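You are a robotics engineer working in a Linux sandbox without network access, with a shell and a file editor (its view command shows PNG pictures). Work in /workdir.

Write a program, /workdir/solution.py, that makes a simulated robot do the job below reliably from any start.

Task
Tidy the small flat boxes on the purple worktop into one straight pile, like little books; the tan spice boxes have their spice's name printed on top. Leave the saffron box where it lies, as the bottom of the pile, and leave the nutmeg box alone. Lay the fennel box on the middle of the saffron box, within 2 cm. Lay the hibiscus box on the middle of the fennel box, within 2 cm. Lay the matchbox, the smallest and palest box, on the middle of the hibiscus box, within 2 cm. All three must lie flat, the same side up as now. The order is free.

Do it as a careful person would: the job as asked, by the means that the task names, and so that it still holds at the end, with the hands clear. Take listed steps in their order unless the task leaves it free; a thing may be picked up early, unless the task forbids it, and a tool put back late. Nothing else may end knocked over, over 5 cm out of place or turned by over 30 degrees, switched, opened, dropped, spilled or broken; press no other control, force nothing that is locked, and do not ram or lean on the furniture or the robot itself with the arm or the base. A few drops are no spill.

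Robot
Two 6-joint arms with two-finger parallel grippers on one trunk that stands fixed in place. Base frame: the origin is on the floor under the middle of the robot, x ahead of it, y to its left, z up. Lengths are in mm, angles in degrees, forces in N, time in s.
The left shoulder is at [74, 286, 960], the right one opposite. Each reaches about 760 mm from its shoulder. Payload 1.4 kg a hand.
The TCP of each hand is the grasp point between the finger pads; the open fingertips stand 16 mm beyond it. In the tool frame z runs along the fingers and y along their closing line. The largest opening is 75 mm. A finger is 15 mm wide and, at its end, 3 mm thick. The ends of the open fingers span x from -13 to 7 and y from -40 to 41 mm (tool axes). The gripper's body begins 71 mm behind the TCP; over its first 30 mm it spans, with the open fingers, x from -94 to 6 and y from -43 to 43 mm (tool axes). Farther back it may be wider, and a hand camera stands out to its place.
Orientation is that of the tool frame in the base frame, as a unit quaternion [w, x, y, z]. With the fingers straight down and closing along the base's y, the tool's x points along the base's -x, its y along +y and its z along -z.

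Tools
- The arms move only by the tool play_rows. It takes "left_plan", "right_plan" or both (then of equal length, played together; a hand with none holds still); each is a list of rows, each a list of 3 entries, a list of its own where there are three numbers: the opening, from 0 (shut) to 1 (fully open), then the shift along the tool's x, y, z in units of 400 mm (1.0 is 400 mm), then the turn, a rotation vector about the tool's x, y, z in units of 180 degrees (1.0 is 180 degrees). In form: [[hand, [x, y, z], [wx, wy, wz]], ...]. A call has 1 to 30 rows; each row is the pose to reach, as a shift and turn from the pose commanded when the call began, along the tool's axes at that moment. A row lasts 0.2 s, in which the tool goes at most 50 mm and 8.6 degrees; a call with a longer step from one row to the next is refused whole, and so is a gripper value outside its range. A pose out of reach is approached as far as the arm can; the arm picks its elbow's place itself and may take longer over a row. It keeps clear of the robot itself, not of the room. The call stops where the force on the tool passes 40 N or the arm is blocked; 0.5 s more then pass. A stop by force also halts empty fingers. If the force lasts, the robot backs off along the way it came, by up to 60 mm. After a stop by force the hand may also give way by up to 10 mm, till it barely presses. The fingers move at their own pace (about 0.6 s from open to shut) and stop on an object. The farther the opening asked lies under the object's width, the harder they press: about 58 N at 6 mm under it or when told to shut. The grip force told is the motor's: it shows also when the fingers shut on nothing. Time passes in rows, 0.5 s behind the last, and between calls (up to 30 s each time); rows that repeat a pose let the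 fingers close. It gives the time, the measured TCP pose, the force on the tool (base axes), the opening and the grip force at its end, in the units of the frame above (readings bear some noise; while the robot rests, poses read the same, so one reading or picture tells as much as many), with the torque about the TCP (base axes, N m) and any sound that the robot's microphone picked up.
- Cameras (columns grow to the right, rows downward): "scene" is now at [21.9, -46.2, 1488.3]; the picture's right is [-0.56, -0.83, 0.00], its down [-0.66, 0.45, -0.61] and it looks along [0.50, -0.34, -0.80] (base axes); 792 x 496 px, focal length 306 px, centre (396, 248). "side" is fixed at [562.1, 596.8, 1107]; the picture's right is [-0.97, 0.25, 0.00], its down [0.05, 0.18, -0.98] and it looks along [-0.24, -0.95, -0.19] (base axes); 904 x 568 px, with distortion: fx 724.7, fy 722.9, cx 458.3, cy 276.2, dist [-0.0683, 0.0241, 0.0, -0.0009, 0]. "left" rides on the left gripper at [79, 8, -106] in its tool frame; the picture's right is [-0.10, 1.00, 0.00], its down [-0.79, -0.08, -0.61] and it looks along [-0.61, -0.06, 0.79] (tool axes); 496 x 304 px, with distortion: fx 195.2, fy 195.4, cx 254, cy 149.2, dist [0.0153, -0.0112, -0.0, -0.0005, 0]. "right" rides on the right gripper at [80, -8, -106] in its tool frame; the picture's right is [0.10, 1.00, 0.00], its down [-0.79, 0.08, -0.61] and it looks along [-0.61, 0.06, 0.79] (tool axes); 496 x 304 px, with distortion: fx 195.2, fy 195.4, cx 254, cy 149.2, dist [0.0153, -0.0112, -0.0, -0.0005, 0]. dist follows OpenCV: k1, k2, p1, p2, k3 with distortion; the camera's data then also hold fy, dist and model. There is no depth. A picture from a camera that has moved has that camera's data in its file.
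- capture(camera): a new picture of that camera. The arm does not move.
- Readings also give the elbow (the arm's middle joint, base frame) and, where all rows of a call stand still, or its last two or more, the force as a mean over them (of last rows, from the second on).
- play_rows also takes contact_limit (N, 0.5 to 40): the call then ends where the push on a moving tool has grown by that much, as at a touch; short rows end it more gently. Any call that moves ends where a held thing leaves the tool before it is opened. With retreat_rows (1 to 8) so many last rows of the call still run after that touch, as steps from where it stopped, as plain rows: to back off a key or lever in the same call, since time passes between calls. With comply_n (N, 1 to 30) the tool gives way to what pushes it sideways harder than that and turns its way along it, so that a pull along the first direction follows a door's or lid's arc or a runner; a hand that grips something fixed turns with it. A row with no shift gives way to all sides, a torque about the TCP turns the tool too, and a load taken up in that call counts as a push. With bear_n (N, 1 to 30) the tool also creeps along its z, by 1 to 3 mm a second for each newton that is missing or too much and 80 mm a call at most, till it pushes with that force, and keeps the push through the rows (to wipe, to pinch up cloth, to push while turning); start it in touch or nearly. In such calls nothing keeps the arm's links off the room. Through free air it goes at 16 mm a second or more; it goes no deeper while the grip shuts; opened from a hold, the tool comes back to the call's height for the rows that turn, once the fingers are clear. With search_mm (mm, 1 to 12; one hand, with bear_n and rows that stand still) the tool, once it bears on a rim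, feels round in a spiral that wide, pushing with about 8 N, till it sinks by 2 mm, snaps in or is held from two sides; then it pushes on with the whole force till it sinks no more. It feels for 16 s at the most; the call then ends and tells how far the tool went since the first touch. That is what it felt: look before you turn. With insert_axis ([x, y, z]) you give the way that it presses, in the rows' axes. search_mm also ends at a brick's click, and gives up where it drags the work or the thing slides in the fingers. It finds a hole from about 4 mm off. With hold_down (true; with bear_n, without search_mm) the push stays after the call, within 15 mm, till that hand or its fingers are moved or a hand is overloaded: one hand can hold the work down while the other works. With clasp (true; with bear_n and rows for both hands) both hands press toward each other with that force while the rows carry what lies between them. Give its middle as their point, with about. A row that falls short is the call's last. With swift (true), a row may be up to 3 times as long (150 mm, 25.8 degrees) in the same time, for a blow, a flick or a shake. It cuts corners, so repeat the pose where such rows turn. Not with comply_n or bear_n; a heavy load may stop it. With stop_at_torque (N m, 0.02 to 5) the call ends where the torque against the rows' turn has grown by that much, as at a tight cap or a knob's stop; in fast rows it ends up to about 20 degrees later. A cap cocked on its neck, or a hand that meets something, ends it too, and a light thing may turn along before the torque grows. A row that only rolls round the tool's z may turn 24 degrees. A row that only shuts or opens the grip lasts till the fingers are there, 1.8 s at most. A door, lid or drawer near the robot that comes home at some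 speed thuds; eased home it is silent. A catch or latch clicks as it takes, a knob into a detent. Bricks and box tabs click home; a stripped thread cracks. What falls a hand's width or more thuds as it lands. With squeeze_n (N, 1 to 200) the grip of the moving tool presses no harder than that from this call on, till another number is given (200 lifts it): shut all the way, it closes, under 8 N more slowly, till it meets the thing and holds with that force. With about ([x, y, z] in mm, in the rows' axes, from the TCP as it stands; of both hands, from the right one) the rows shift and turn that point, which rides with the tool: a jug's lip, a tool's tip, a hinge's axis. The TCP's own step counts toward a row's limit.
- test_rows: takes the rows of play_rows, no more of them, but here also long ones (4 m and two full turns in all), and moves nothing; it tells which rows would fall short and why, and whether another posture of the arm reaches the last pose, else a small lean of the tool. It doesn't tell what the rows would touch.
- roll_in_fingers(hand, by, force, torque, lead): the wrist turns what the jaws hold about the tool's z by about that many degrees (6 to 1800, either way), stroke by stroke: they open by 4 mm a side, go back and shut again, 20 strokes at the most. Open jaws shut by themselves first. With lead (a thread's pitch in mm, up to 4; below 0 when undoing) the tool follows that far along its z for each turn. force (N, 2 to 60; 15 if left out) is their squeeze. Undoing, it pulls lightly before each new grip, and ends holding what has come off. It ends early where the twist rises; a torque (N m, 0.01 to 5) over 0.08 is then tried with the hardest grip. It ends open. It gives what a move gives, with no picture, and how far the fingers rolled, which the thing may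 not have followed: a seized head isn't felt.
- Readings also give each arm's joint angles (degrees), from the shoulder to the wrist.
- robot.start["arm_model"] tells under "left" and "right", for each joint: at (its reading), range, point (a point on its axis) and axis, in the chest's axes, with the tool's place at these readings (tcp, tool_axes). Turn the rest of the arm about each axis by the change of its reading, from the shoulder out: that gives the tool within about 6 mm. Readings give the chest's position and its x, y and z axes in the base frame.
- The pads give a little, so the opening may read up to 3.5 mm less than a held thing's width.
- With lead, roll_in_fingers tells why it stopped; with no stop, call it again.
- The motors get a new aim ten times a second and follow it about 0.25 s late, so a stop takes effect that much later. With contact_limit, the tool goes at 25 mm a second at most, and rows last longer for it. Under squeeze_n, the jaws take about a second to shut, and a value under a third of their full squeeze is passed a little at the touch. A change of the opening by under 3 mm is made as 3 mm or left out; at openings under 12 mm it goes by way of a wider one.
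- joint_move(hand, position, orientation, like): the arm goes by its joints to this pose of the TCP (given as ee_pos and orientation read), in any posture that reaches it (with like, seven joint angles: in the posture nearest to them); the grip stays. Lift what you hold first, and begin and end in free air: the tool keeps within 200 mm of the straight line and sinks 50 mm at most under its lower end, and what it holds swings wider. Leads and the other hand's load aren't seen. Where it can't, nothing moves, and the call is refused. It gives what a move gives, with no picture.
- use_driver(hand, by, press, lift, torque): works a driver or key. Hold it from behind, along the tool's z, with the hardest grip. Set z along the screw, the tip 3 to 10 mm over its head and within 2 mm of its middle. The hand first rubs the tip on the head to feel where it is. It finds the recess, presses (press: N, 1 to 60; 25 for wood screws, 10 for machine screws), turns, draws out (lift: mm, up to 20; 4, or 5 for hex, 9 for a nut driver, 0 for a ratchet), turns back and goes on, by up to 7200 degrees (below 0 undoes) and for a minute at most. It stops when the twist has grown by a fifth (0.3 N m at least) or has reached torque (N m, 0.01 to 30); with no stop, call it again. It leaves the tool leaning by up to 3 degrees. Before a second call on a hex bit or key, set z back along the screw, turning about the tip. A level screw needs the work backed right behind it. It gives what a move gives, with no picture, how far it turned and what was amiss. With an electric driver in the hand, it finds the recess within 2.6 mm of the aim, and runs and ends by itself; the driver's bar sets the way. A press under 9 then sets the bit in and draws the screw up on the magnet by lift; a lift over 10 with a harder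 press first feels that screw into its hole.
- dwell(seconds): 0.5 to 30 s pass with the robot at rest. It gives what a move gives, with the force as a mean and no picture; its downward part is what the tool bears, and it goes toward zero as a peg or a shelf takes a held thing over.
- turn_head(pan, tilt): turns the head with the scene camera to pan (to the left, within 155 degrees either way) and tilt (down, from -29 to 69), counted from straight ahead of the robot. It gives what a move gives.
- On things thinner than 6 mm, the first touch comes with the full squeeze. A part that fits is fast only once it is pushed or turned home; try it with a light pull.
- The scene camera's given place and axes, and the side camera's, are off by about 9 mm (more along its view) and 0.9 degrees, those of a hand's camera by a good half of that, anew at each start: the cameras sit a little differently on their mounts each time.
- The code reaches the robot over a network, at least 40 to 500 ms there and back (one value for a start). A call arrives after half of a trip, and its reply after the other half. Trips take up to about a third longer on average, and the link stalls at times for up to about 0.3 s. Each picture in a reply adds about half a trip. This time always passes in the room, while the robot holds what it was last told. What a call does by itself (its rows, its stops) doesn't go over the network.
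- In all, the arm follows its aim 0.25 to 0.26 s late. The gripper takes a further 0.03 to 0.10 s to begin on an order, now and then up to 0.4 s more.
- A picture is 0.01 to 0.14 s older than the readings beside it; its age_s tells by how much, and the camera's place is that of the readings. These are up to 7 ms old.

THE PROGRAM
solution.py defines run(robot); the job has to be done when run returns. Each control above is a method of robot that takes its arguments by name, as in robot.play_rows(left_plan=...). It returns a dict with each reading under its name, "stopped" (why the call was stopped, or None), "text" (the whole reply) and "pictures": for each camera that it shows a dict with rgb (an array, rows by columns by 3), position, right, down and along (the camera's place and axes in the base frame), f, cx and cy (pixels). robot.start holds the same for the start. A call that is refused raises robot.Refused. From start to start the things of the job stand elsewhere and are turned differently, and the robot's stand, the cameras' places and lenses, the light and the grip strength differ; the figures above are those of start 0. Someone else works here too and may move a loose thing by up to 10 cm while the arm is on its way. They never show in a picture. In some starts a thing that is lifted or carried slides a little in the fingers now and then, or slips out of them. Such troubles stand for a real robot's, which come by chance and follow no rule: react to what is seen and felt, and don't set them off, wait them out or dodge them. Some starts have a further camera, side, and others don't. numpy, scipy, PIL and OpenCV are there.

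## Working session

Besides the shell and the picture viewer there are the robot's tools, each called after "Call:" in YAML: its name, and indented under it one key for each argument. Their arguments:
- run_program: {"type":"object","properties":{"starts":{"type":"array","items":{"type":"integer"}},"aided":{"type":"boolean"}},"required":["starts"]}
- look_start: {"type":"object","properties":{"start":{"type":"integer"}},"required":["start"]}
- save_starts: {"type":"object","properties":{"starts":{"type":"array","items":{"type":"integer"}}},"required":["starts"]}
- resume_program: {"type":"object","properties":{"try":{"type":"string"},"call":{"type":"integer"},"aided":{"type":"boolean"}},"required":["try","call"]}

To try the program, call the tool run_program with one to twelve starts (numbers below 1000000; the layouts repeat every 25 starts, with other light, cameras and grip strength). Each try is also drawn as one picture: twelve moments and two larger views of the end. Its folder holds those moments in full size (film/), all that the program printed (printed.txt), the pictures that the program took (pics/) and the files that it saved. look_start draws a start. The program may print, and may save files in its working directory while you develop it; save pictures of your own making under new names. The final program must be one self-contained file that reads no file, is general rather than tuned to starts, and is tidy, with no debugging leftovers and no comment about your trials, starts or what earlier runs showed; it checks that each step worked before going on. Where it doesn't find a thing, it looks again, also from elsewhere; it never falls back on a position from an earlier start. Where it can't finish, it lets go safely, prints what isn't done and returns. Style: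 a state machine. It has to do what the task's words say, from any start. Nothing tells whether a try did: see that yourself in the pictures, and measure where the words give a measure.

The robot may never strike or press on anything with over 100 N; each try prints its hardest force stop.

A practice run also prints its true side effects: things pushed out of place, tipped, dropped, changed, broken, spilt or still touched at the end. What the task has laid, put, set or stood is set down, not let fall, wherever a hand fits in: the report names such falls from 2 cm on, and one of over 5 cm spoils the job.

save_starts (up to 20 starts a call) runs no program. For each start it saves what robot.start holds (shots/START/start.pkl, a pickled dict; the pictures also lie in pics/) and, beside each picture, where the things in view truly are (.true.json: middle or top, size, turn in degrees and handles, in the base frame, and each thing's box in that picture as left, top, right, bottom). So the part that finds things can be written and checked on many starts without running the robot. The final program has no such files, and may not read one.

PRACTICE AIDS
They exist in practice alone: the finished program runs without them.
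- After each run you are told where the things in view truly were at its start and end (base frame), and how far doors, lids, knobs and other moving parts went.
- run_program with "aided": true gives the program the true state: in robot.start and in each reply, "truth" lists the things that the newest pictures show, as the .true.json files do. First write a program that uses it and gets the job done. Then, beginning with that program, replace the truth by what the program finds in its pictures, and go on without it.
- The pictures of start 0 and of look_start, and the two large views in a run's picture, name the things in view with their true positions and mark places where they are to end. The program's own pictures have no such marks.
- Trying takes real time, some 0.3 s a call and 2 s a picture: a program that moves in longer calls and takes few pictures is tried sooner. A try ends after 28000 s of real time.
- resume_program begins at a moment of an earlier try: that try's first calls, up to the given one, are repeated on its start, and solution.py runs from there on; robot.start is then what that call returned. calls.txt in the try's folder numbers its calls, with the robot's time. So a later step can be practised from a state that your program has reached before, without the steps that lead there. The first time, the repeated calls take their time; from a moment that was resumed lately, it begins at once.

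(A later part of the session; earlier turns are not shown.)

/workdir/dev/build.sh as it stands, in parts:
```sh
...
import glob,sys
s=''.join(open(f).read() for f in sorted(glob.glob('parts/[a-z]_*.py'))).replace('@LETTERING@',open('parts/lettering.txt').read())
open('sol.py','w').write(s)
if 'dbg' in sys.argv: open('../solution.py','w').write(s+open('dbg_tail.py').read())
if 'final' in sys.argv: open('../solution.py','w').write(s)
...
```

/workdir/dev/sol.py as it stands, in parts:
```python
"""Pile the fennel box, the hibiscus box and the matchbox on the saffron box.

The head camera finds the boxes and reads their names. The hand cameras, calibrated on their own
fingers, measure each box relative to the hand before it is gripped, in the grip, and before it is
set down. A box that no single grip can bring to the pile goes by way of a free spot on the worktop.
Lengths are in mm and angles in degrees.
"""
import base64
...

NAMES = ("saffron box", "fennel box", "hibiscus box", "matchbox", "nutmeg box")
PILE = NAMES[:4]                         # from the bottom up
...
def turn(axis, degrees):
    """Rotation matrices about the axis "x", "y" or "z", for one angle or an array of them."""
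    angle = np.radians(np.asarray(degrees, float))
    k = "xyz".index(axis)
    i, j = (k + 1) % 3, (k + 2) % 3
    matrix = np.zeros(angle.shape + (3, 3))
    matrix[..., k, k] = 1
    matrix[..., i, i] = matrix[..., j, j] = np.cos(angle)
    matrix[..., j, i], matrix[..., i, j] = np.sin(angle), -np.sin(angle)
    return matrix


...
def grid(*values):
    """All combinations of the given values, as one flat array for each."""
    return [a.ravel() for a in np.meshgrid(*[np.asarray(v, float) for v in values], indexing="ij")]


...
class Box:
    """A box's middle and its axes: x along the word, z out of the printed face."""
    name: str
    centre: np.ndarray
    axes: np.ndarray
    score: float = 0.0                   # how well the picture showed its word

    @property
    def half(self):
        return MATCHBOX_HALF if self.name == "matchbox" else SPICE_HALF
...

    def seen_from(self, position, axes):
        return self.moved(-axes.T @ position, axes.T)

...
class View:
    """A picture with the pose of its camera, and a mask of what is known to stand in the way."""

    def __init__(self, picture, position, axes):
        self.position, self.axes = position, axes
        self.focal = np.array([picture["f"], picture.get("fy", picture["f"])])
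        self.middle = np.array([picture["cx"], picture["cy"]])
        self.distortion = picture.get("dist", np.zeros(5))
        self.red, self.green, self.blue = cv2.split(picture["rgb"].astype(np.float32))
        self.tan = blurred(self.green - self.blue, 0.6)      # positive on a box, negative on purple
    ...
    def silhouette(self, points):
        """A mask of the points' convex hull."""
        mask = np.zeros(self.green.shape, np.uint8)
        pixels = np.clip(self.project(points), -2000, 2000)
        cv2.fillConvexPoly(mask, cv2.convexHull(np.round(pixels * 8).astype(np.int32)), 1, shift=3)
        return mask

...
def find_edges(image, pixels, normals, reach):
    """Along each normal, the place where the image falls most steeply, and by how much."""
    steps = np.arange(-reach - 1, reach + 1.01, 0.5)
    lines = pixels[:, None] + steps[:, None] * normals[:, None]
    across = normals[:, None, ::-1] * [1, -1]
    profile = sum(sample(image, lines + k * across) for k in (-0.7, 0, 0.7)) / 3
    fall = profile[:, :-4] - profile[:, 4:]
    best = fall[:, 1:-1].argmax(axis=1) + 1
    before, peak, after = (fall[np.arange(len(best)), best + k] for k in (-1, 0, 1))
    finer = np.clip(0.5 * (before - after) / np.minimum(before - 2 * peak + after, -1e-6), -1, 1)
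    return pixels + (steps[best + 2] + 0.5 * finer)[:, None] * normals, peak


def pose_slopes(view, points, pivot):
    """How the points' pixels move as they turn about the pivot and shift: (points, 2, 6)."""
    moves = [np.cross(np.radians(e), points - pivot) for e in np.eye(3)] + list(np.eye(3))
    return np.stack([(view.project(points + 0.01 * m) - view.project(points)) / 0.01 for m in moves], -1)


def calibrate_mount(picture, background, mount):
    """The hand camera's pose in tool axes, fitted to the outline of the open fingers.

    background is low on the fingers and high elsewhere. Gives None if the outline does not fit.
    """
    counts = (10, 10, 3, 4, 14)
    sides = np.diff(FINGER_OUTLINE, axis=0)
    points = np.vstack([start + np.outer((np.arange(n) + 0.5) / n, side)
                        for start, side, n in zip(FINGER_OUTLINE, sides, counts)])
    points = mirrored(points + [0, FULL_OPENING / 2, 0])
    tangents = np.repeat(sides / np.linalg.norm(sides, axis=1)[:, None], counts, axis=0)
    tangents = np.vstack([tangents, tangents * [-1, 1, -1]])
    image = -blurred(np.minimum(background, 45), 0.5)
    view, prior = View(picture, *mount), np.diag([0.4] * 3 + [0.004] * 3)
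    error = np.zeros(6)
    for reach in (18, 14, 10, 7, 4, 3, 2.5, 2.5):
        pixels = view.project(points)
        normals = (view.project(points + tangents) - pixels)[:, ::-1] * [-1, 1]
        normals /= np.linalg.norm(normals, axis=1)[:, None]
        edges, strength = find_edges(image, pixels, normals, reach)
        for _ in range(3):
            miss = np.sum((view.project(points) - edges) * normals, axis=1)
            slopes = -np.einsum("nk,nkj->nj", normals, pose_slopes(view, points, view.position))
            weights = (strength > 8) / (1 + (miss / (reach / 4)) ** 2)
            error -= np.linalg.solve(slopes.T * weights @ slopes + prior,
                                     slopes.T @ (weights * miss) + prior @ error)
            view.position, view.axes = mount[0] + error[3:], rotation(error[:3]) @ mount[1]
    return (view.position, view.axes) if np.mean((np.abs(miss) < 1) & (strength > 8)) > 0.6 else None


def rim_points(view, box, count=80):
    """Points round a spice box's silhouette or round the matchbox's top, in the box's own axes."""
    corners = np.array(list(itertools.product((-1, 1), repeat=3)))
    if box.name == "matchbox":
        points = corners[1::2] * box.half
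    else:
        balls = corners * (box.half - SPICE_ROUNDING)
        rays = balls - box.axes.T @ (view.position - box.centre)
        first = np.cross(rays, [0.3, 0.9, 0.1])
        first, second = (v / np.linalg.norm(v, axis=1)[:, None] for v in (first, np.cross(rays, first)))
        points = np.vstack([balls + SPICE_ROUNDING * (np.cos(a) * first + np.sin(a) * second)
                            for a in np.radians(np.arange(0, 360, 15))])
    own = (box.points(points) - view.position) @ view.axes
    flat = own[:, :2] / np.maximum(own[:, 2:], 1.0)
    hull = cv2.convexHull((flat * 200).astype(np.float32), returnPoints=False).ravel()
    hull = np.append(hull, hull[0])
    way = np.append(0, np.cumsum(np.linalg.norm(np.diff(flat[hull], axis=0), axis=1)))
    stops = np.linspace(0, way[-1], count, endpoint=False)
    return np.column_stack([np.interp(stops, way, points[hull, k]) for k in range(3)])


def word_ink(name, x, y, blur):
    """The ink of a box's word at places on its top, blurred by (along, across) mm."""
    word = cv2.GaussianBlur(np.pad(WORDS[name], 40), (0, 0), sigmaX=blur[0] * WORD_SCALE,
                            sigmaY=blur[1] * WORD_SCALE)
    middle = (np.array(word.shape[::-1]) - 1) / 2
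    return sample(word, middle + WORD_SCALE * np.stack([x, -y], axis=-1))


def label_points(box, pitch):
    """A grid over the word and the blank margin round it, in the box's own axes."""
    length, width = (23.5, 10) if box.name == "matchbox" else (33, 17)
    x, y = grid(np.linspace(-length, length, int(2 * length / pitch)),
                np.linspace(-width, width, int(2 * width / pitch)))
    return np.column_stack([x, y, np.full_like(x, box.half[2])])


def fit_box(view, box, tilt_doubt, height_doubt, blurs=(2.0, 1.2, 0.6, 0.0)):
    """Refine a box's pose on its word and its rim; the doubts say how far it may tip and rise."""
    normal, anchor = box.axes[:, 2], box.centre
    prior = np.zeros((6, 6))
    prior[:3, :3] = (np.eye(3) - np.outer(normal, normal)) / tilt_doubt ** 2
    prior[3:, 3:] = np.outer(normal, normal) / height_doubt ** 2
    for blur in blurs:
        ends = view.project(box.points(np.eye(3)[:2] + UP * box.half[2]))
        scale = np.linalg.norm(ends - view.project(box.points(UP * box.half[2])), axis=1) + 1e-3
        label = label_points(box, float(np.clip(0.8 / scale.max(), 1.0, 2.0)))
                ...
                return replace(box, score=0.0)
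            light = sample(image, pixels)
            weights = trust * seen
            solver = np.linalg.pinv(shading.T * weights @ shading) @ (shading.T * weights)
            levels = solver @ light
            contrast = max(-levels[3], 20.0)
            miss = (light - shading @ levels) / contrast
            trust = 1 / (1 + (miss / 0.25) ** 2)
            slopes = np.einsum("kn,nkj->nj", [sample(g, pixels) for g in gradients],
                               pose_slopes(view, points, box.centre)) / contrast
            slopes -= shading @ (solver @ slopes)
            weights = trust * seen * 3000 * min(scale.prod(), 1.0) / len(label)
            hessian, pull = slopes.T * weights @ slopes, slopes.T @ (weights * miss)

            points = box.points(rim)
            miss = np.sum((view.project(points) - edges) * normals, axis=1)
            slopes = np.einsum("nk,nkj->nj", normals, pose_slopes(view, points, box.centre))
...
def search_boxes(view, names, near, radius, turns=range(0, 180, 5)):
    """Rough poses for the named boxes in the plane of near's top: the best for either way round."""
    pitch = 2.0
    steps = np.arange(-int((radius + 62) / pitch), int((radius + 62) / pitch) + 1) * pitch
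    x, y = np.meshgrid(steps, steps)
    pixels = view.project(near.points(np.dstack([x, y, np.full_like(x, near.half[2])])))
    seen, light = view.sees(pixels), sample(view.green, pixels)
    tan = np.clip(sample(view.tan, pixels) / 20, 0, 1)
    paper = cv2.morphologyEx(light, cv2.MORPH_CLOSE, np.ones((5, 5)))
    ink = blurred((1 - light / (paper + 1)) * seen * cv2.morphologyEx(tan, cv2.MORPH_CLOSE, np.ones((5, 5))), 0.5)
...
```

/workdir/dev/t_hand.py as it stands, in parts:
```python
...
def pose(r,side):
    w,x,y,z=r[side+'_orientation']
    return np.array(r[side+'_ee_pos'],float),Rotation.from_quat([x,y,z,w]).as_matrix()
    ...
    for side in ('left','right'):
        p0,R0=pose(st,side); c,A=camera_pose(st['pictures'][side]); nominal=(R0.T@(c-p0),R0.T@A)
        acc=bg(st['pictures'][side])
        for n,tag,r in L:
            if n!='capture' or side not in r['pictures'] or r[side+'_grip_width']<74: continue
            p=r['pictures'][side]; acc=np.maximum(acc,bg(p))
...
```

View /tmp/b.png

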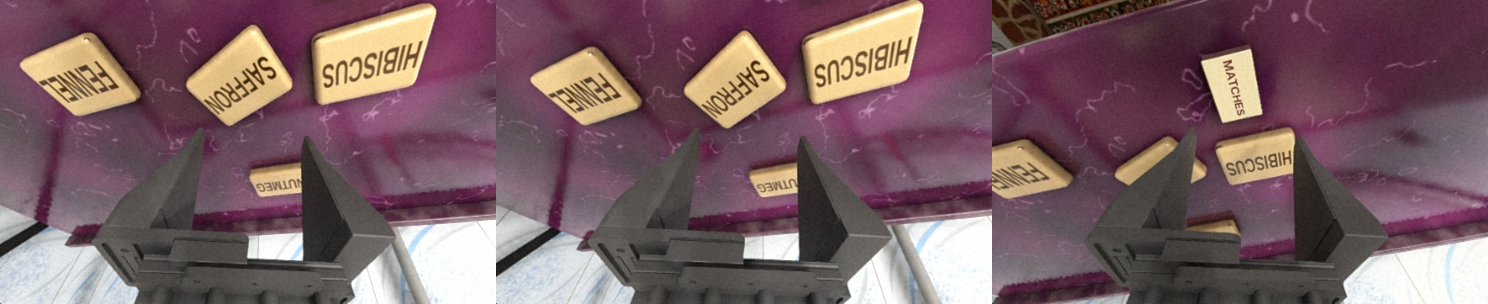

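```bash
cd /workdir/dev; cp -r parts parts_v0; cat > parts/a_head.py <<'EOF'
"""Pile the fennel box, the hibiscus box and the matchbox on the saffron box.

The head camera finds the boxes and reads their names. The hand cameras, calibrated on their own
fingers, measure each box relative to the hand before it is gripped, in the grip, and before it is
set down. A box that no single grip can bring to the pile goes by way of a free spot on the worktop.
Lengths are in mm and angles in degrees.
"""
import base64
import itertools
from dataclasses import dataclass, replace
from enum import Enum, auto

import cv2
import numpy as np
from scipy.spatial.transform import Rotation, Slerp

NAMES = ("saffron box", "fennel box", "hibiscus box", "matchbox", "nutmeg box")
PILE = NAMES[:4]                         # from the bottom up
SPICE_HALF, SPICE_ROUNDING = np.array([40.0, 30.0, 8.0]), 6.4
MATCHBOX_HALF = np.array([26.5, 18.0, 7.0])
LAYER = 2 * SPICE_HALF[2]
WORKTOP_Z = 825.0                        # a first guess: the hand cameras measure before any touch
UP = np.array([0.0, 0.0, 1.0])
CUBE = np.array(list(itertools.product((-1.0, 1.0), repeat=3)))

# The printed words in the order of NAMES, as one PNG: each 76 x 28 mm at 3 px/mm, centred on its box.
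LETTERING = """
@LETTERING@
"""
WORD_SCALE = 3
WORDS = dict(zip(NAMES, np.split(cv2.imdecode(
    np.frombuffer(base64.b64decode(LETTERING), np.uint8), cv2.IMREAD_GRAYSCALE) / np.float32(255), 5)))

# The hand in tool axes. For a finger, y counts outward from its pad.
FINGER_OUTLINE = np.array([[6.5, 19.8, -40], [6.5, 7.6, -10.7], [6.5, 2.85, 16],
                           [6.5, 0, 16], [-6, 0, 16], [-32, 0, -20]])
FINGER_ROOT = np.array([[6.5, 32, -68], [-94, 32, -68], [-94, 0, -68], [6.5, 0, -68]])
FINGER_BACK = np.array([[-6, 3, 16], [-19, 5, -2], [6.5, 5, 2], [-32, 10, -20], [-45, 20, -45]])
HOUSING = np.array([[-94, 45, -71], [-94, 15, -71], [-50, 45, -71], [6.5, 70, -68],
                    [98, 20, -103], [74, 20, -100], [45, 20, -100]])
FINGERTIP = np.array([0.0, 0.0, 16.0])
FINGERS_DOWN = np.diag([-1.0, 1.0, -1.0])
FULL_OPENING = 75.0
SIDES = {"left": 1, "right": -1}


class Setback(Exception):
    """A step did not work out."""


# ---------------------------------------------------------------------------------------- geometry

def turn(axis, degrees):
    """Rotation matrices about the axis "x", "y" or "z", for one angle or an array of them."""
    angle = np.radians(np.asarray(degrees, float))
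    k = "xyz".index(axis)
    i, j = (k + 1) % 3, (k + 2) % 3
    matrix = np.zeros(angle.shape + (3, 3))
    matrix[..., k, k] = 1
    matrix[..., i, i] = matrix[..., j, j] = np.cos(angle)
    matrix[..., j, i], matrix[..., i, j] = np.sin(angle), -np.sin(angle)
    return matrix


def rotation(vector):
    return Rotation.from_rotvec(vector, degrees=True).as_matrix()


def rotation_vector(matrix):
    return Rotation.from_matrix(matrix).as_rotvec(degrees=True)


def angle_between(axes, others):
    return np.degrees(np.arccos(np.clip((np.sum(axes * others, axis=(-1, -2)) - 1) / 2, -1, 1)))


def apply(matrices, vectors):
    return (matrices @ np.asarray(vectors, float)[..., None])[..., 0]


def bearing(vectors):
    return np.degrees(np.arctan2(vectors[..., 1], vectors[..., 0]))


def wrap(angle, period=360.0):
    return (angle + period / 2) % period - period / 2


def mirrored(points):
    """Points on the +y side of the hand, followed by their twins on the other side."""
    return np.vstack([points, points * [1, -1, 1]])


def grid(*values):
    """All combinations of the given values, as one flat array for each."""
    return [a.ravel() for a in np.meshgrid(*[np.asarray(v, float) for v in values], indexing="ij")]


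@dataclass(eq=False)
class Pose:
    """A place with three axes, or an array of them; a @ b carries b from a's axes into a's frame."""
    position: np.ndarray
    axes: np.ndarray

    def __getitem__(self, index):
        return replace(self, position=self.position[index], axes=self.axes[index])

    def __matmul__(self, other):
        return replace(other, position=self.position + apply(self.axes, other.position),
                       axes=self.axes @ other.axes)

    @property
    def inverse(self):
        back = np.swapaxes(self.axes, -1, -2)
        return Pose(-apply(back, self.position), back)

    @property
    def yaw(self):
        return bearing(self.axes[..., 0])

    def shifted(self, shift):
        position = self.position + shift
        return replace(self, position=position, axes=np.broadcast_to(self.axes, position.shape + (3,)))

    def raised(self, height):
        return self.shifted(np.multiply.outer(height, UP))

    def points(self, own):
        return own @ np.swapaxes(self.axes, -1, -2) + self.position[..., None, :]

    def apart(self, other):
        return np.linalg.norm((self.position - other.position)[..., :2], axis=-1)


@dataclass(eq=False)
class Box(Pose):
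    """A box's middle and its axes: x along the word, z out of the printed face."""
    name: str
    score: float = 0.0                   # how well the picture showed its word

    @property
    def half(self):
        return MATCHBOX_HALF if self.name == "matchbox" else SPICE_HALF

    @property
    def tilt(self):
        return np.degrees(np.arccos(np.clip(self.axes[2, 2], -1, 1)))

    @property
    def corners(self):
        return self.points(CUBE * self.half)

    @property
    def top(self):
        return self.corners[:, 2].max()

    def distance(self, points):
        """How far the points lie beside the box."""
        own = np.abs((points - self.position) @ turn("z", self.yaw))[..., :2]
        return np.linalg.norm(np.maximum(own - self.half[:2], 0), axis=-1)


def flat_box(name, place, level, yaw):
    """A box, or an array of them, lying on so many others."""
    box = Box(place * [1, 1, 0], turn("z", yaw), name)
    return box.raised(WORKTOP_Z + level * LAYER + box.half[2])


EOF
cat > parts/b_vision.py <<'EOF'
# ------------------------------------------------------------------------------------------ vision

def camera_pose(picture):
    return Pose(np.array(picture["position"], float),
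                np.column_stack([picture["right"], picture["down"], picture["along"]]))


def sample(image, pixels):
    pixels = np.asarray(pixels, np.float32)
    values = cv2.remap(image, pixels.reshape(-1, pixels.shape[-2], 2), None, cv2.INTER_LINEAR,
                       borderMode=cv2.BORDER_REPLICATE)
    return values.reshape(pixels.shape[:-1])


def blurred(image, sigma):
    return cv2.GaussianBlur(image, (0, 0), sigma) if sigma else image


def morphed(image, operation, size):
    return cv2.morphologyEx(image, operation, np.ones((size, size)))


class View:
    """A picture with the pose of its camera, and a mask of what is known to stand in the way."""

    def __init__(self, picture, camera):
        self.camera = camera
        self.focal = np.array([picture["f"], picture.get("fy", picture["f"])])
        self.middle = np.array([picture["cx"], picture["cy"]])
        self.distortion = picture.get("dist", np.zeros(5))
        self.red, self.green, self.blue = cv2.split(picture["rgb"].astype(np.float32))
        self.tan = blurred(self.green - self.blue, 0.6)      # positive on a box, negative on purple
        self.pale = np.minimum(self.green, self.blue)        # highest on the matchbox
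        self.clear = np.zeros_like(self.green)
        self.clear[2:-2, 2:-2] = 1

    def project(self, points):
        own = (points - self.camera.position) @ self.camera.axes
        x, y = (own[..., i] / np.maximum(own[..., 2], 1.0) for i in (0, 1))
        k1, k2, p1, p2, k3 = self.distortion
        r2 = np.minimum(x * x + y * y, 3.0)
        radial = 1 + r2 * (k1 + r2 * (k2 + r2 * k3))
        return self.middle + self.focal * np.stack(
            [x * (radial + 2 * p1 * y) + p2 * (r2 + 2 * x * x),
             y * (radial + 2 * p2 * x) + p1 * (r2 + 2 * y * y)], axis=-1)

    def on_plane(self, pixels, height):
        """The points at that height which the pixels show, for a lens without distortion."""
        rays = np.insert((pixels - self.middle) / self.focal, 2, 1.0, axis=-1) @ self.camera.axes.T
        return self.camera.position + rays * (height - self.camera.position[2]) / rays[..., 2:]

    def silhouette(self, points):
        """A mask of the points' convex hull."""
        mask = np.zeros(self.green.shape, np.uint8)
        pixels = np.clip(self.project(points), -2000, 2000)
        cv2.fillConvexPoly(mask, cv2.convexHull(np.round(pixels * 8).astype(np.int32)), 1, shift=3)
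        return mask

    def hide(self, points):
        self.clear[morphed(self.silhouette(points), cv2.MORPH_DILATE, 5) > 0] = 0

    def sees(self, pixels):
        return sample(self.clear, pixels) > 0.99


def find_edges(image, pixels, normals, reach):
    """Along each normal, the place where the image falls most steeply, and by how much."""
    steps = np.arange(-reach - 1, reach + 1.01, 0.5)
    lines = pixels[:, None] + steps[:, None] * normals[:, None]
    across = normals[:, None, ::-1] * [1, -1]
    profile = sum(sample(image, lines + k * across) for k in (-0.7, 0, 0.7)) / 3
    fall = profile[:, :-4] - profile[:, 4:]
    best = fall[:, 1:-1].argmax(axis=1) + 1
    before, peak, after = (fall[np.arange(len(best)), best + k] for k in (-1, 0, 1))
    finer = np.clip(0.5 * (before - after) / np.minimum(before - 2 * peak + after, -1e-6), -1, 1)
    return pixels + (steps[best + 2] + 0.5 * finer)[:, None] * normals, peak


def pose_slopes(view, points, pivot):
    """How the points' pixels move as they turn about the pivot and shift: (points, 2, 6)."""
    moves = [np.cross(np.radians(e), points - pivot) for e in np.eye(3)] + list(np.eye(3))
    pixels = view.project(points)
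    return np.stack([(view.project(points + 0.01 * move) - pixels) / 0.01 for move in moves], axis=-1)


def calibrate_mount(picture, nominal):
    """The hand camera's pose in tool axes, fitted to the outline of the open fingers, or None."""
    counts = (10, 10, 3, 4, 14)
    sides = np.diff(FINGER_OUTLINE, axis=0)
    points = np.vstack([start + np.outer((np.arange(n) + 0.5) / n, side)
                        for start, side, n in zip(FINGER_OUTLINE, sides, counts)])
    points = mirrored(points + [0, FULL_OPENING / 2, 0])
    tangents = np.repeat(sides / np.linalg.norm(sides, axis=1)[:, None], counts, axis=0)
    tangents = np.vstack([tangents, tangents * [-1, 1, -1]])
    view, prior, error = View(picture, nominal), np.diag([0.4] * 3 + [0.004] * 3), np.zeros(6)
    dark_grey = -blurred(np.minimum(np.abs(view.red - view.green) + np.maximum(view.green - 110, 0), 45), 0.5)
    for reach in (18, 14, 10, 7, 4, 3, 2.5, 2.5):
        pixels = view.project(points)
        normals = (view.project(points + tangents) - pixels)[:, ::-1] * [-1, 1]
        normals /= np.linalg.norm(normals, axis=1)[:, None]
        edges, strength = find_edges(dark_grey, pixels, normals, reach)
        for _ in range(3):
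            miss = np.sum((view.project(points) - edges) * normals, axis=1)
            slopes = -np.einsum("nk,nkj->nj", normals, pose_slopes(view, points, view.camera.position))
            weights = (strength > 8) / (1 + (miss / (reach / 4)) ** 2)
            error -= np.linalg.solve(slopes.T * weights @ slopes + prior,
                                     slopes.T @ (weights * miss) + prior @ error)
            view.camera = Pose(nominal.position + error[3:], rotation(error[:3]) @ nominal.axes)
    return view.camera if np.mean((np.abs(miss) < 1) & (strength > 8)) > 0.6 else None


def rim_points(view, box, count=80):
    """Points round a spice box's silhouette or round the matchbox's top, in the box's own axes."""
    eye = box.inverse @ view.camera
    if box.name == "matchbox":
        points = CUBE[1::2] * box.half
    else:
        balls = CUBE * (box.half - SPICE_ROUNDING)
        first = np.cross(balls - eye.position, [0.3, 0.9, 0.1])
        second = np.cross(balls - eye.position, first)
        first, second = (v / np.linalg.norm(v, axis=1)[:, None] for v in (first, second))
        points = np.vstack([balls + SPICE_ROUNDING * (np.cos(a) * first + np.sin(a) * second)
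                            for a in np.radians(np.arange(0, 360, 15))])
    own = eye.inverse.points(points)
    flat = own[:, :2] / np.maximum(own[:, 2:], 1.0)
    hull = cv2.convexHull((flat * 200).astype(np.float32), returnPoints=False).ravel()
    hull = np.append(hull, hull[0])
    way = np.append(0, np.cumsum(np.linalg.norm(np.diff(flat[hull], axis=0), axis=1)))
    stops = np.linspace(0, way[-1], count, endpoint=False)
    return np.column_stack([np.interp(stops, way, points[hull, k]) for k in range(3)])


def word_ink(name, x, y, blur):
    """The ink of a box's word at places on its top, blurred by (along, across) mm."""
    word = cv2.GaussianBlur(np.pad(WORDS[name], 40), (0, 0), sigmaX=blur[0] * WORD_SCALE,
                            sigmaY=blur[1] * WORD_SCALE)
    middle = (np.array(word.shape[::-1]) - 1) / 2
    return sample(word, middle + WORD_SCALE * np.stack([x, -y], axis=-1))


def label_points(box, pitch):
    """A grid over the word and the blank margin round it, in the box's own axes."""
    length, width = (23.5, 10) if box.name == "matchbox" else (33, 17)
    x, y = grid(np.linspace(-length, length, int(2 * length / pitch)),
                np.linspace(-width, width, int(2 * width / pitch)))
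    return np.column_stack([x, y, np.full_like(x, box.half[2])])


def fit_box(view, box, tilt_doubt, height_doubt, blurs=(2.0, 1.2, 0.6, 0.0)):
    """Refine a box's pose on its word and its rim; the doubts say how far it may tip and rise."""
    normal, anchor = box.axes[:, 2], box.position
    prior = np.zeros((6, 6))
    prior[:3, :3] = (np.eye(3) - np.outer(normal, normal)) / tilt_doubt ** 2
    prior[3:, 3:] = np.outer(normal, normal) / height_doubt ** 2
    for blur in blurs:
        ends = view.project(box.points(np.eye(3) * [1, 1, 0] + UP * box.half[2]))
        scale = np.linalg.norm(ends[:2] - ends[2], axis=1) + 1e-3          # px per mm, along and across
        label = label_points(box, np.clip(0.8 / scale.max(), 1.0, 2.0))
        ink = word_ink(box.name, label[:, 0], label[:, 1], np.clip(np.hypot(0.7, blur) / scale, 0.2, 8))
        shading = np.column_stack([np.ones(len(label)), label[:, :2] / 30, ink])
        image = blurred(view.green, blur)
        gradients = [cv2.Sobel(image, -1, *order, ksize=3) / 8 for order in ((1, 0), (0, 1))]

        rim = rim_points(view, box)
        pixels = view.project(box.points(rim))
        normals = (np.roll(pixels, -1, axis=0) - np.roll(pixels, 1, axis=0))[:, ::-1] * [1, -1]
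        normals /= np.linalg.norm(normals, axis=1)[:, None] + 1e-9
        normals *= np.sign(np.sum(normals * (pixels - pixels.mean(axis=0))))
        edges, strength = find_edges(view.pale if box.name == "matchbox" else view.tan,
                                     pixels, normals, 1.5 + 1.5 * blur)
        found = (strength > 15) & view.sees(edges) & view.sees(edges + 2 * normals)

        trust = np.ones(len(label))
        for _ in range(3):
            points = box.points(label)
            pixels = view.project(points)
            seen = view.sees(pixels)
            if seen.mean() < 0.3:
                return replace(box, score=0.0)
            light = sample(image, pixels)
            weights = trust * seen
            solver = np.linalg.pinv(shading.T * weights @ shading) @ (shading.T * weights)
            levels = solver @ light
            contrast = max(-levels[3], 20.0)
            miss = (light - shading @ levels) / contrast
            trust = 1 / (1 + (miss / 0.25) ** 2)
            slopes = np.einsum("kn,nkj->nj", [sample(g, pixels) for g in gradients],
                               pose_slopes(view, points, box.position)) / contrast
            slopes -= shading @ (solver @ slopes)
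            weights = trust * seen * 3000 * min(scale.prod(), 1.0) / len(label)
            hessian, pull = slopes.T * weights @ slopes, slopes.T @ (weights * miss)

            points = box.points(rim)
            miss = np.sum((view.project(points) - edges) * normals, axis=1)
            slopes = np.einsum("nk,nkj->nj", normals, pose_slopes(view, points, box.position))
            weights = found / (1 + (miss / (0.4 + 0.5 * blur)) ** 2)
            hessian, pull = hessian + slopes.T * weights @ slopes, pull + slopes.T @ (weights * miss)

            strayed = np.append(np.degrees(np.cross(normal, box.axes[:, 2])), box.position - anchor)
            step = -np.linalg.solve(hessian + prior + 0.01 * np.eye(6), pull + prior @ strayed)
            step /= max(1.0, np.abs(step).max() / 5)
            box = replace(box, position=box.position + step[3:], axes=rotation(step[:3]) @ box.axes)
    plain = shading[seen, :3]
    light, ink = (v[seen] - plain @ np.linalg.lstsq(plain, v[seen], rcond=None)[0] for v in (light, ink))
    return replace(box, score=float(-light @ ink / (np.linalg.norm(light) * np.linalg.norm(ink) + 1e-9)))


def search_boxes(view, names, near, radius, turns=range(0, 180, 5)):
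    """Rough poses for the named boxes in the plane of near's top: the best for either way round."""
    pitch = 2.0

    def window(length, width):
        return np.meshgrid(*(np.arange(-(v // pitch), v // pitch + 1) * pitch for v in (length, width)))

    def match(image, pattern):
        scores = cv2.matchTemplate(image.astype(np.float32), pattern.astype(np.float32), cv2.TM_CCOEFF_NORMED)
        return np.pad(scores, [(n // 2, n // 2) for n in pattern.shape], constant_values=-1)

    x, y = window(radius + 62, radius + 62)
    pixels = view.project(near.points(np.dstack([x, y, np.full_like(x, near.half[2])])))
    seen, light = view.sees(pixels), sample(view.green, pixels)
    speckle = np.random.default_rng(0).normal(0, 0.02, x.shape)       # keeps blank areas from matching
    tan = np.clip(sample(view.tan, pixels) / 20, 0, 1)
    pale = morphed(sample(view.pale, pixels), cv2.MORPH_CLOSE, 3) / 255
    ink = (1 - light / (morphed(light, cv2.MORPH_CLOSE, 5) + 1)) * morphed(tan, cv2.MORPH_CLOSE, 5)
    ink = blurred(ink * seen, 0.5) + speckle
    faces = {False: np.where(seen, tan, 0.5) + speckle, True: np.where(seen, pale, 0.4) + speckle}

    shapes, words = {}, {}
    for name in names:
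        small, half = name == "matchbox", replace(near, name=name).half
        u, v = window(half[0] + 8, half[1] + 8)
        shapes[small] = blurred(((np.abs(u) < half[0]) & (np.abs(v) < half[1])) * 1.0, 1.0)
        words[name] = word_ink(name, *window(half[0] - 5, 14 if small else 18), (1.5, 1.5))
    best, outside = {}, np.hypot(x, y) > radius
    for spin in turn("z", turns):
        source = (np.dstack([x, y]) @ spin[:2, :2].T - x[0, 0]) / pitch
        shape_scores = {small: match(sample(faces[small], source), shapes[small]) for small in shapes}
        turned_ink = sample(ink, source)
        for name, flip in itertools.product(names, (1, -1)):
            scores = shape_scores[name == "matchbox"] + match(turned_ink, words[name][::flip, ::flip])
            k = np.unravel_index(np.where(outside, -9, scores).argmax(), scores.shape)
            if (name, flip) not in best or scores[k] > best[name, flip].score:
                box = Box(spin @ [x[k], y[k], near.half[2]], spin * [flip, flip, 1], name, float(scores[k]))
                best[name, flip] = near @ box.raised(-box.half[2])
    return sorted(best.values(), key=lambda box: -box.score)


def find_box(view, near, radius, turns=range(-20, 21, 5)):
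    """The box as a hand camera shows it within radius of where it is expected, or None."""
    for rough in search_boxes(view, [near.name], near, radius, turns):
        box = fit_box(view, rough, tilt_doubt=6, height_doubt=15)
        if box.score > 0.85:
            return box
    return None


class Overview(View):
    """The head camera's picture: the worktop's outline and the boxes whose words can be read."""

    def __init__(self, picture):
        super().__init__(picture, camera_pose(picture))
        purple = (self.red - self.green > 14) & (self.tan < -10) & (self.red > self.blue - 10)
        count, labels, stats, _ = cv2.connectedComponentsWithStats(
            morphed(purple.astype(np.uint8), cv2.MORPH_OPEN, 3))
        if count < 2:
            raise Setback("the worktop is not in view")
        pixels = np.argwhere(labels == 1 + stats[1:, cv2.CC_STAT_AREA].argmax())[:, ::-1]
        hull = cv2.convexHull(pixels.astype(np.int32))[:, 0]
        self.worktop = self.on_plane(hull, WORKTOP_Z)
        patches = self.silhouette(self.worktop) * (self.tan > 8) * (self.green > 50)
        self.patches = morphed(morphed(patches, cv2.MORPH_CLOSE, 3), cv2.MORPH_OPEN, 3)
        self.boxes = {}
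        for box in sorted(self.candidates(), key=lambda box: -box.score):
            if box.score > 0.68 and all(box.name != other.name and box.apart(other) > 25
                                        for other in self.boxes.values()):
                self.boxes[box.name] = box

    def candidates(self):
        count, labels, stats, _ = cv2.connectedComponentsWithStats(self.patches)
        for label in range(1, count):
            if 80 < stats[label, cv2.CC_STAT_AREA] < 8000:
                points = self.on_plane(np.argwhere(labels == label)[:, ::-1], WORKTOP_Z + LAYER)
                near = flat_box(PILE[0], points.mean(axis=0), 0, 0)
                radius = np.linalg.norm(points - near.position, axis=1).max() - 25
                for rough in search_boxes(self, NAMES, near, np.clip(radius, 12, 120)):
                    yield fit_box(self, rough, 0.05, 0.05, blurs=(0.8, 0.4, 0.0))

    def box_at_level(self, name, level):
        """Where the box that was seen lies, if so many others are under it."""
        box = self.boxes[name]
        pixel = self.project(box.position + UP * box.half[2])
        return flat_box(name, self.on_plane(pixel, WORKTOP_Z + level * LAYER + 2 * box.half[2]), level, box.yaw)

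    def overhang(self, pile, others):
        """How far the patch that the pile makes in the picture strays from the pile's silhouette."""
        model = np.max([self.silhouette(box.points(rim_points(self, box))) for box in pile], axis=0)
        known = np.max([model] + [self.silhouette(box.corners) for box in others], axis=0)
        labels = cv2.connectedComponents(self.patches | model)[1]
        patch = self.patches * (labels == labels[model > 0].max())
        strays = [(cv2.distanceTransform(1 - mask, cv2.DIST_L2, 5) * within).max()
                  for mask, within in ((known, patch), (patch, model))]
        return max(strays) * (pile[0].position - self.camera.position) @ self.camera.axes[:, 2] / self.focal[0]


EOF
cat > parts/c_arm.py <<'EOF'
# ---------------------------------------------------------------------------------------- the arms

ARM_BASE = np.array([60.0, 300.0, 960.0])            # the left arm's first axis, at shoulder height
SHOULDER, UPPER_ARM, FOREARM, FOREARM_BEND, WRIST_LINK = 20.0, 264.0, 252.2, 13.8, 74.0
WRIST = np.array([-44.0, 0.0, -166.3])               # in tool axes
LEAST_MARGIN = 4.0
FAST, STEADY, SLOW = 40.0, 25.0, 8.0                 # mm per row


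def hand_points(opening):
    """The points of the hand that could touch something, in tool axes."""
    finger = np.vstack([FINGER_OUTLINE[:3], FINGER_BACK]) + [0, opening / 2, 0]
    return mirrored(np.vstack([finger, HOUSING]))


class Arm:
    """One arm with its camera.

    aim is the pose commanded, reading the pose that the motors tell, and hand the true pose among
    the boxes: the reading with the correction that the hand camera last measured.
    """

    def __init__(self, robot, side):
        self.robot, self.side = robot, side
        self.base = ARM_BASE * [1, SIDES[side], 1]
        self.rest = Pose(np.array([250.0, 440.0 * SIDES[side], 1000.0]),
                         turn("z", 30 * SIDES[side]) @ FINGERS_DOWN)
        self.read(robot.start)
        self.aim, self.opening = self.reading, self.width
        self.correction = Pose(np.zeros(3), np.eye(3))
        self.nominal_mount = self.mount = self.reading.inverse @ camera_pose(self.capture())
        self.held = None                 # the box between the fingers, in tool axes

    def read(self, reply):
        w, x, y, z = reply[self.side + "_orientation"]
        self.reading = Pose(np.array(reply[self.side + "_ee_pos"], float),
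                            Rotation.from_quat([x, y, z, w]).as_matrix())
        self.width = reply[self.side + "_grip_width"]

    @property
    def hand(self):
        return Pose(self.reading.position + self.correction.position, self.correction.axes @ self.reading.axes)

    def correct(self, hand):
        self.correction = Pose(hand.position - self.reading.position, hand.axes @ self.reading.axes.T)

    def capture(self):
        return self.robot.capture(camera=self.side)["pictures"][self.side]

    def look(self, calibrate=False):
        """A new view in tool axes, with the hand itself masked."""
        picture = self.capture()
        self.reading = camera_pose(picture) @ self.nominal_mount.inverse
        if calibrate:
            self.mount = calibrate_mount(picture, self.nominal_mount) or self.mount
        view, spread = View(picture, self.mount), [0, self.width / 2, 0]
        for finger in np.split(mirrored(np.vstack([FINGER_OUTLINE, FINGER_ROOT]) + spread), 2):
            view.hide(finger)
        view.hide(mirrored(FINGER_ROOT + spread))
        return view

    # Reach.

    def command_for(self, poses):
        """What to command for these true poses, if the arm trails its aim as it does now."""
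        return Pose(poses.position + self.aim.position - self.hand.position,
                    self.aim.axes @ self.hand.axes.T @ poses.axes)

    def margins(self, commands):
        """How far inside the arm's reach and the wrist's roll the commands lie; a degree counts 2 mm."""
        wrist = commands.position + commands.axes @ WRIST - self.base
        axes = turn("z", -bearing(wrist)) @ commands.axes
        pitch = np.arctan2(axes[..., 0, 2], -axes[..., 2, 2])
        out = np.hypot(wrist[..., 0], wrist[..., 1]) - SHOULDER - WRIST_LINK * np.sin(pitch)
        up = wrist[..., 2] + WRIST_LINK * np.cos(pitch)
        span = np.hypot(out, up)
        forearm = np.arctan2(up, out) - np.arccos(
            np.clip((FOREARM ** 2 + span ** 2 - UPPER_ARM ** 2) / (2 * FOREARM * span), -1, 1))
        bend = 90 - FOREARM_BEND + np.degrees(forearm - pitch)
        roll = np.arccos(np.clip(-axes[..., 0, 0] * np.cos(pitch) - axes[..., 2, 0] * np.sin(pitch), -1, 1))
        return np.minimum(UPPER_ARM + FOREARM - span, 2 * (89 - np.abs(bend))), 2 * (118 - np.degrees(roll))

    def eased(self, commands):
        """An array of commands, each drawn in and tipped outward as far as the arm's reach needs."""
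        ease = np.arange(0, 30, 0.25)[:, None]
        outward = turn("z", bearing(commands.position + commands.axes @ WRIST - self.base))
        options = Pose(commands.position - 3 * ease[..., None] * outward[..., 0],
                       outward @ turn("y", -ease) @ np.swapaxes(outward, -1, -2) @ commands.axes)
        reach = np.minimum(self.margins(options)[0], LEAST_MARGIN)
        return options[reach.argmax(axis=0), np.arange(reach.shape[1])]

    # Moves.

    def play(self, poses, **options):
        steps = self.aim.inverse @ poses
        rows = [[float(self.opening / FULL_OPENING), (shift / 400).tolist(), (spin / 180).tolist()]
                for shift, spin in zip(steps.position, rotation_vector(steps.axes))]
        reply = self.robot.play_rows(**{self.side + "_plan": rows}, **options)
        self.read(reply)
        self.aim = self.reading if reply["stopped"] else poses[-1]
        if reply["stopped"]:
            raise Setback(f"the {self.side} arm was stopped: {reply['stopped']}")

    def set_opening(self, opening, **options):
        self.opening = min(opening, FULL_OPENING)
        self.play(self.aim[None], **options)

    def follow(self, commands, pace):
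        """Go through an array of commands, starting and stopping gently."""
        positions = np.vstack([self.aim.position, commands.position])
        axes = np.concatenate([self.aim.axes[None], commands.axes])
        way = np.append(0, np.cumsum(1e-3 + np.maximum(np.linalg.norm(np.diff(positions, axis=0), axis=1) / pace,
                                                       angle_between(axes[1:], axes[:-1]) / 8)))
        turns, calls = Slerp(way, Rotation.from_matrix(axes)), int(np.ceil(way[-1] / 19))
        count = int(np.ceil(np.pi / 2 * way[-1] / calls))
        for call in range(calls):
            stops = (call + (1 - np.cos(np.pi * np.arange(1, count + 1) / count)) / 2) / calls * way[-1]
            self.play(Pose(np.column_stack([np.interp(stops, way, p) for p in positions.T]),
                           turns(np.minimum(stops, way[-1])).as_matrix()))

    def move_to(self, pose, pace=SLOW):
        self.follow(self.eased(self.command_for(pose)[None]), pace)

    def rise(self, height):
        """Go straight up; the first part of the way only takes up the joints' friction."""
        goal = self.hand.raised(height)
        self.move_to(goal, 2 * SLOW)
        if self.hand.position[2] < goal.position[2] - 5:
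            self.move_to(goal)

    def polar(self, pose):
        offset = pose.position - self.base
        heading, roll, pitch = Rotation.from_matrix(pose.axes @ FINGERS_DOWN).as_euler("ZXY", degrees=True)
        return np.array([np.hypot(*offset[:2]), bearing(offset), offset[2],
                         wrap(heading - bearing(offset)), roll, pitch])

    def travel(self, goal, boxes):
        """Swing to the goal round the arm's base and over the boxes; a load is kept low."""
        radius, azimuth, height, heading, roll, pitch = np.linspace(self.polar(self.hand), self.polar(goal), 41).T
        path = Pose(self.base + turn("z", azimuth)[..., 0] * radius[:, None],
                    turn("z", azimuth + heading) @ turn("x", roll) @ turn("y", pitch) @ FINGERS_DOWN)
        commands = self.command_for(path.raised(height))
        end, own = self.eased(commands[-1:]), hand_points(self.width)
        if self.held:
            own = np.vstack([own, self.held.corners])
        for _ in range(2):
            points = self.eased(commands).points(own) + self.hand.position - self.aim.position
            floor = WORKTOP_Z + (LAYER + 20 if self.held else 4 * LAYER + 20)
            for box in boxes:
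                floor = np.maximum(floor, box.top + 22 - 0.25 * np.maximum(box.distance(points) - 60, 0))
            commands = commands.raised(np.maximum(floor - points[..., 2], 0).max(axis=1))
        commands = self.eased(commands)
        self.follow(Pose(np.vstack([commands.position, end.position]), np.concatenate([commands.axes, end.axes])),
                    STEADY if self.held else FAST)

    def park(self):
        if np.linalg.norm(self.reading.position - self.rest.position) > 60:
            self.travel(self.rest, [])


EOF
```

```text
(no output)
```

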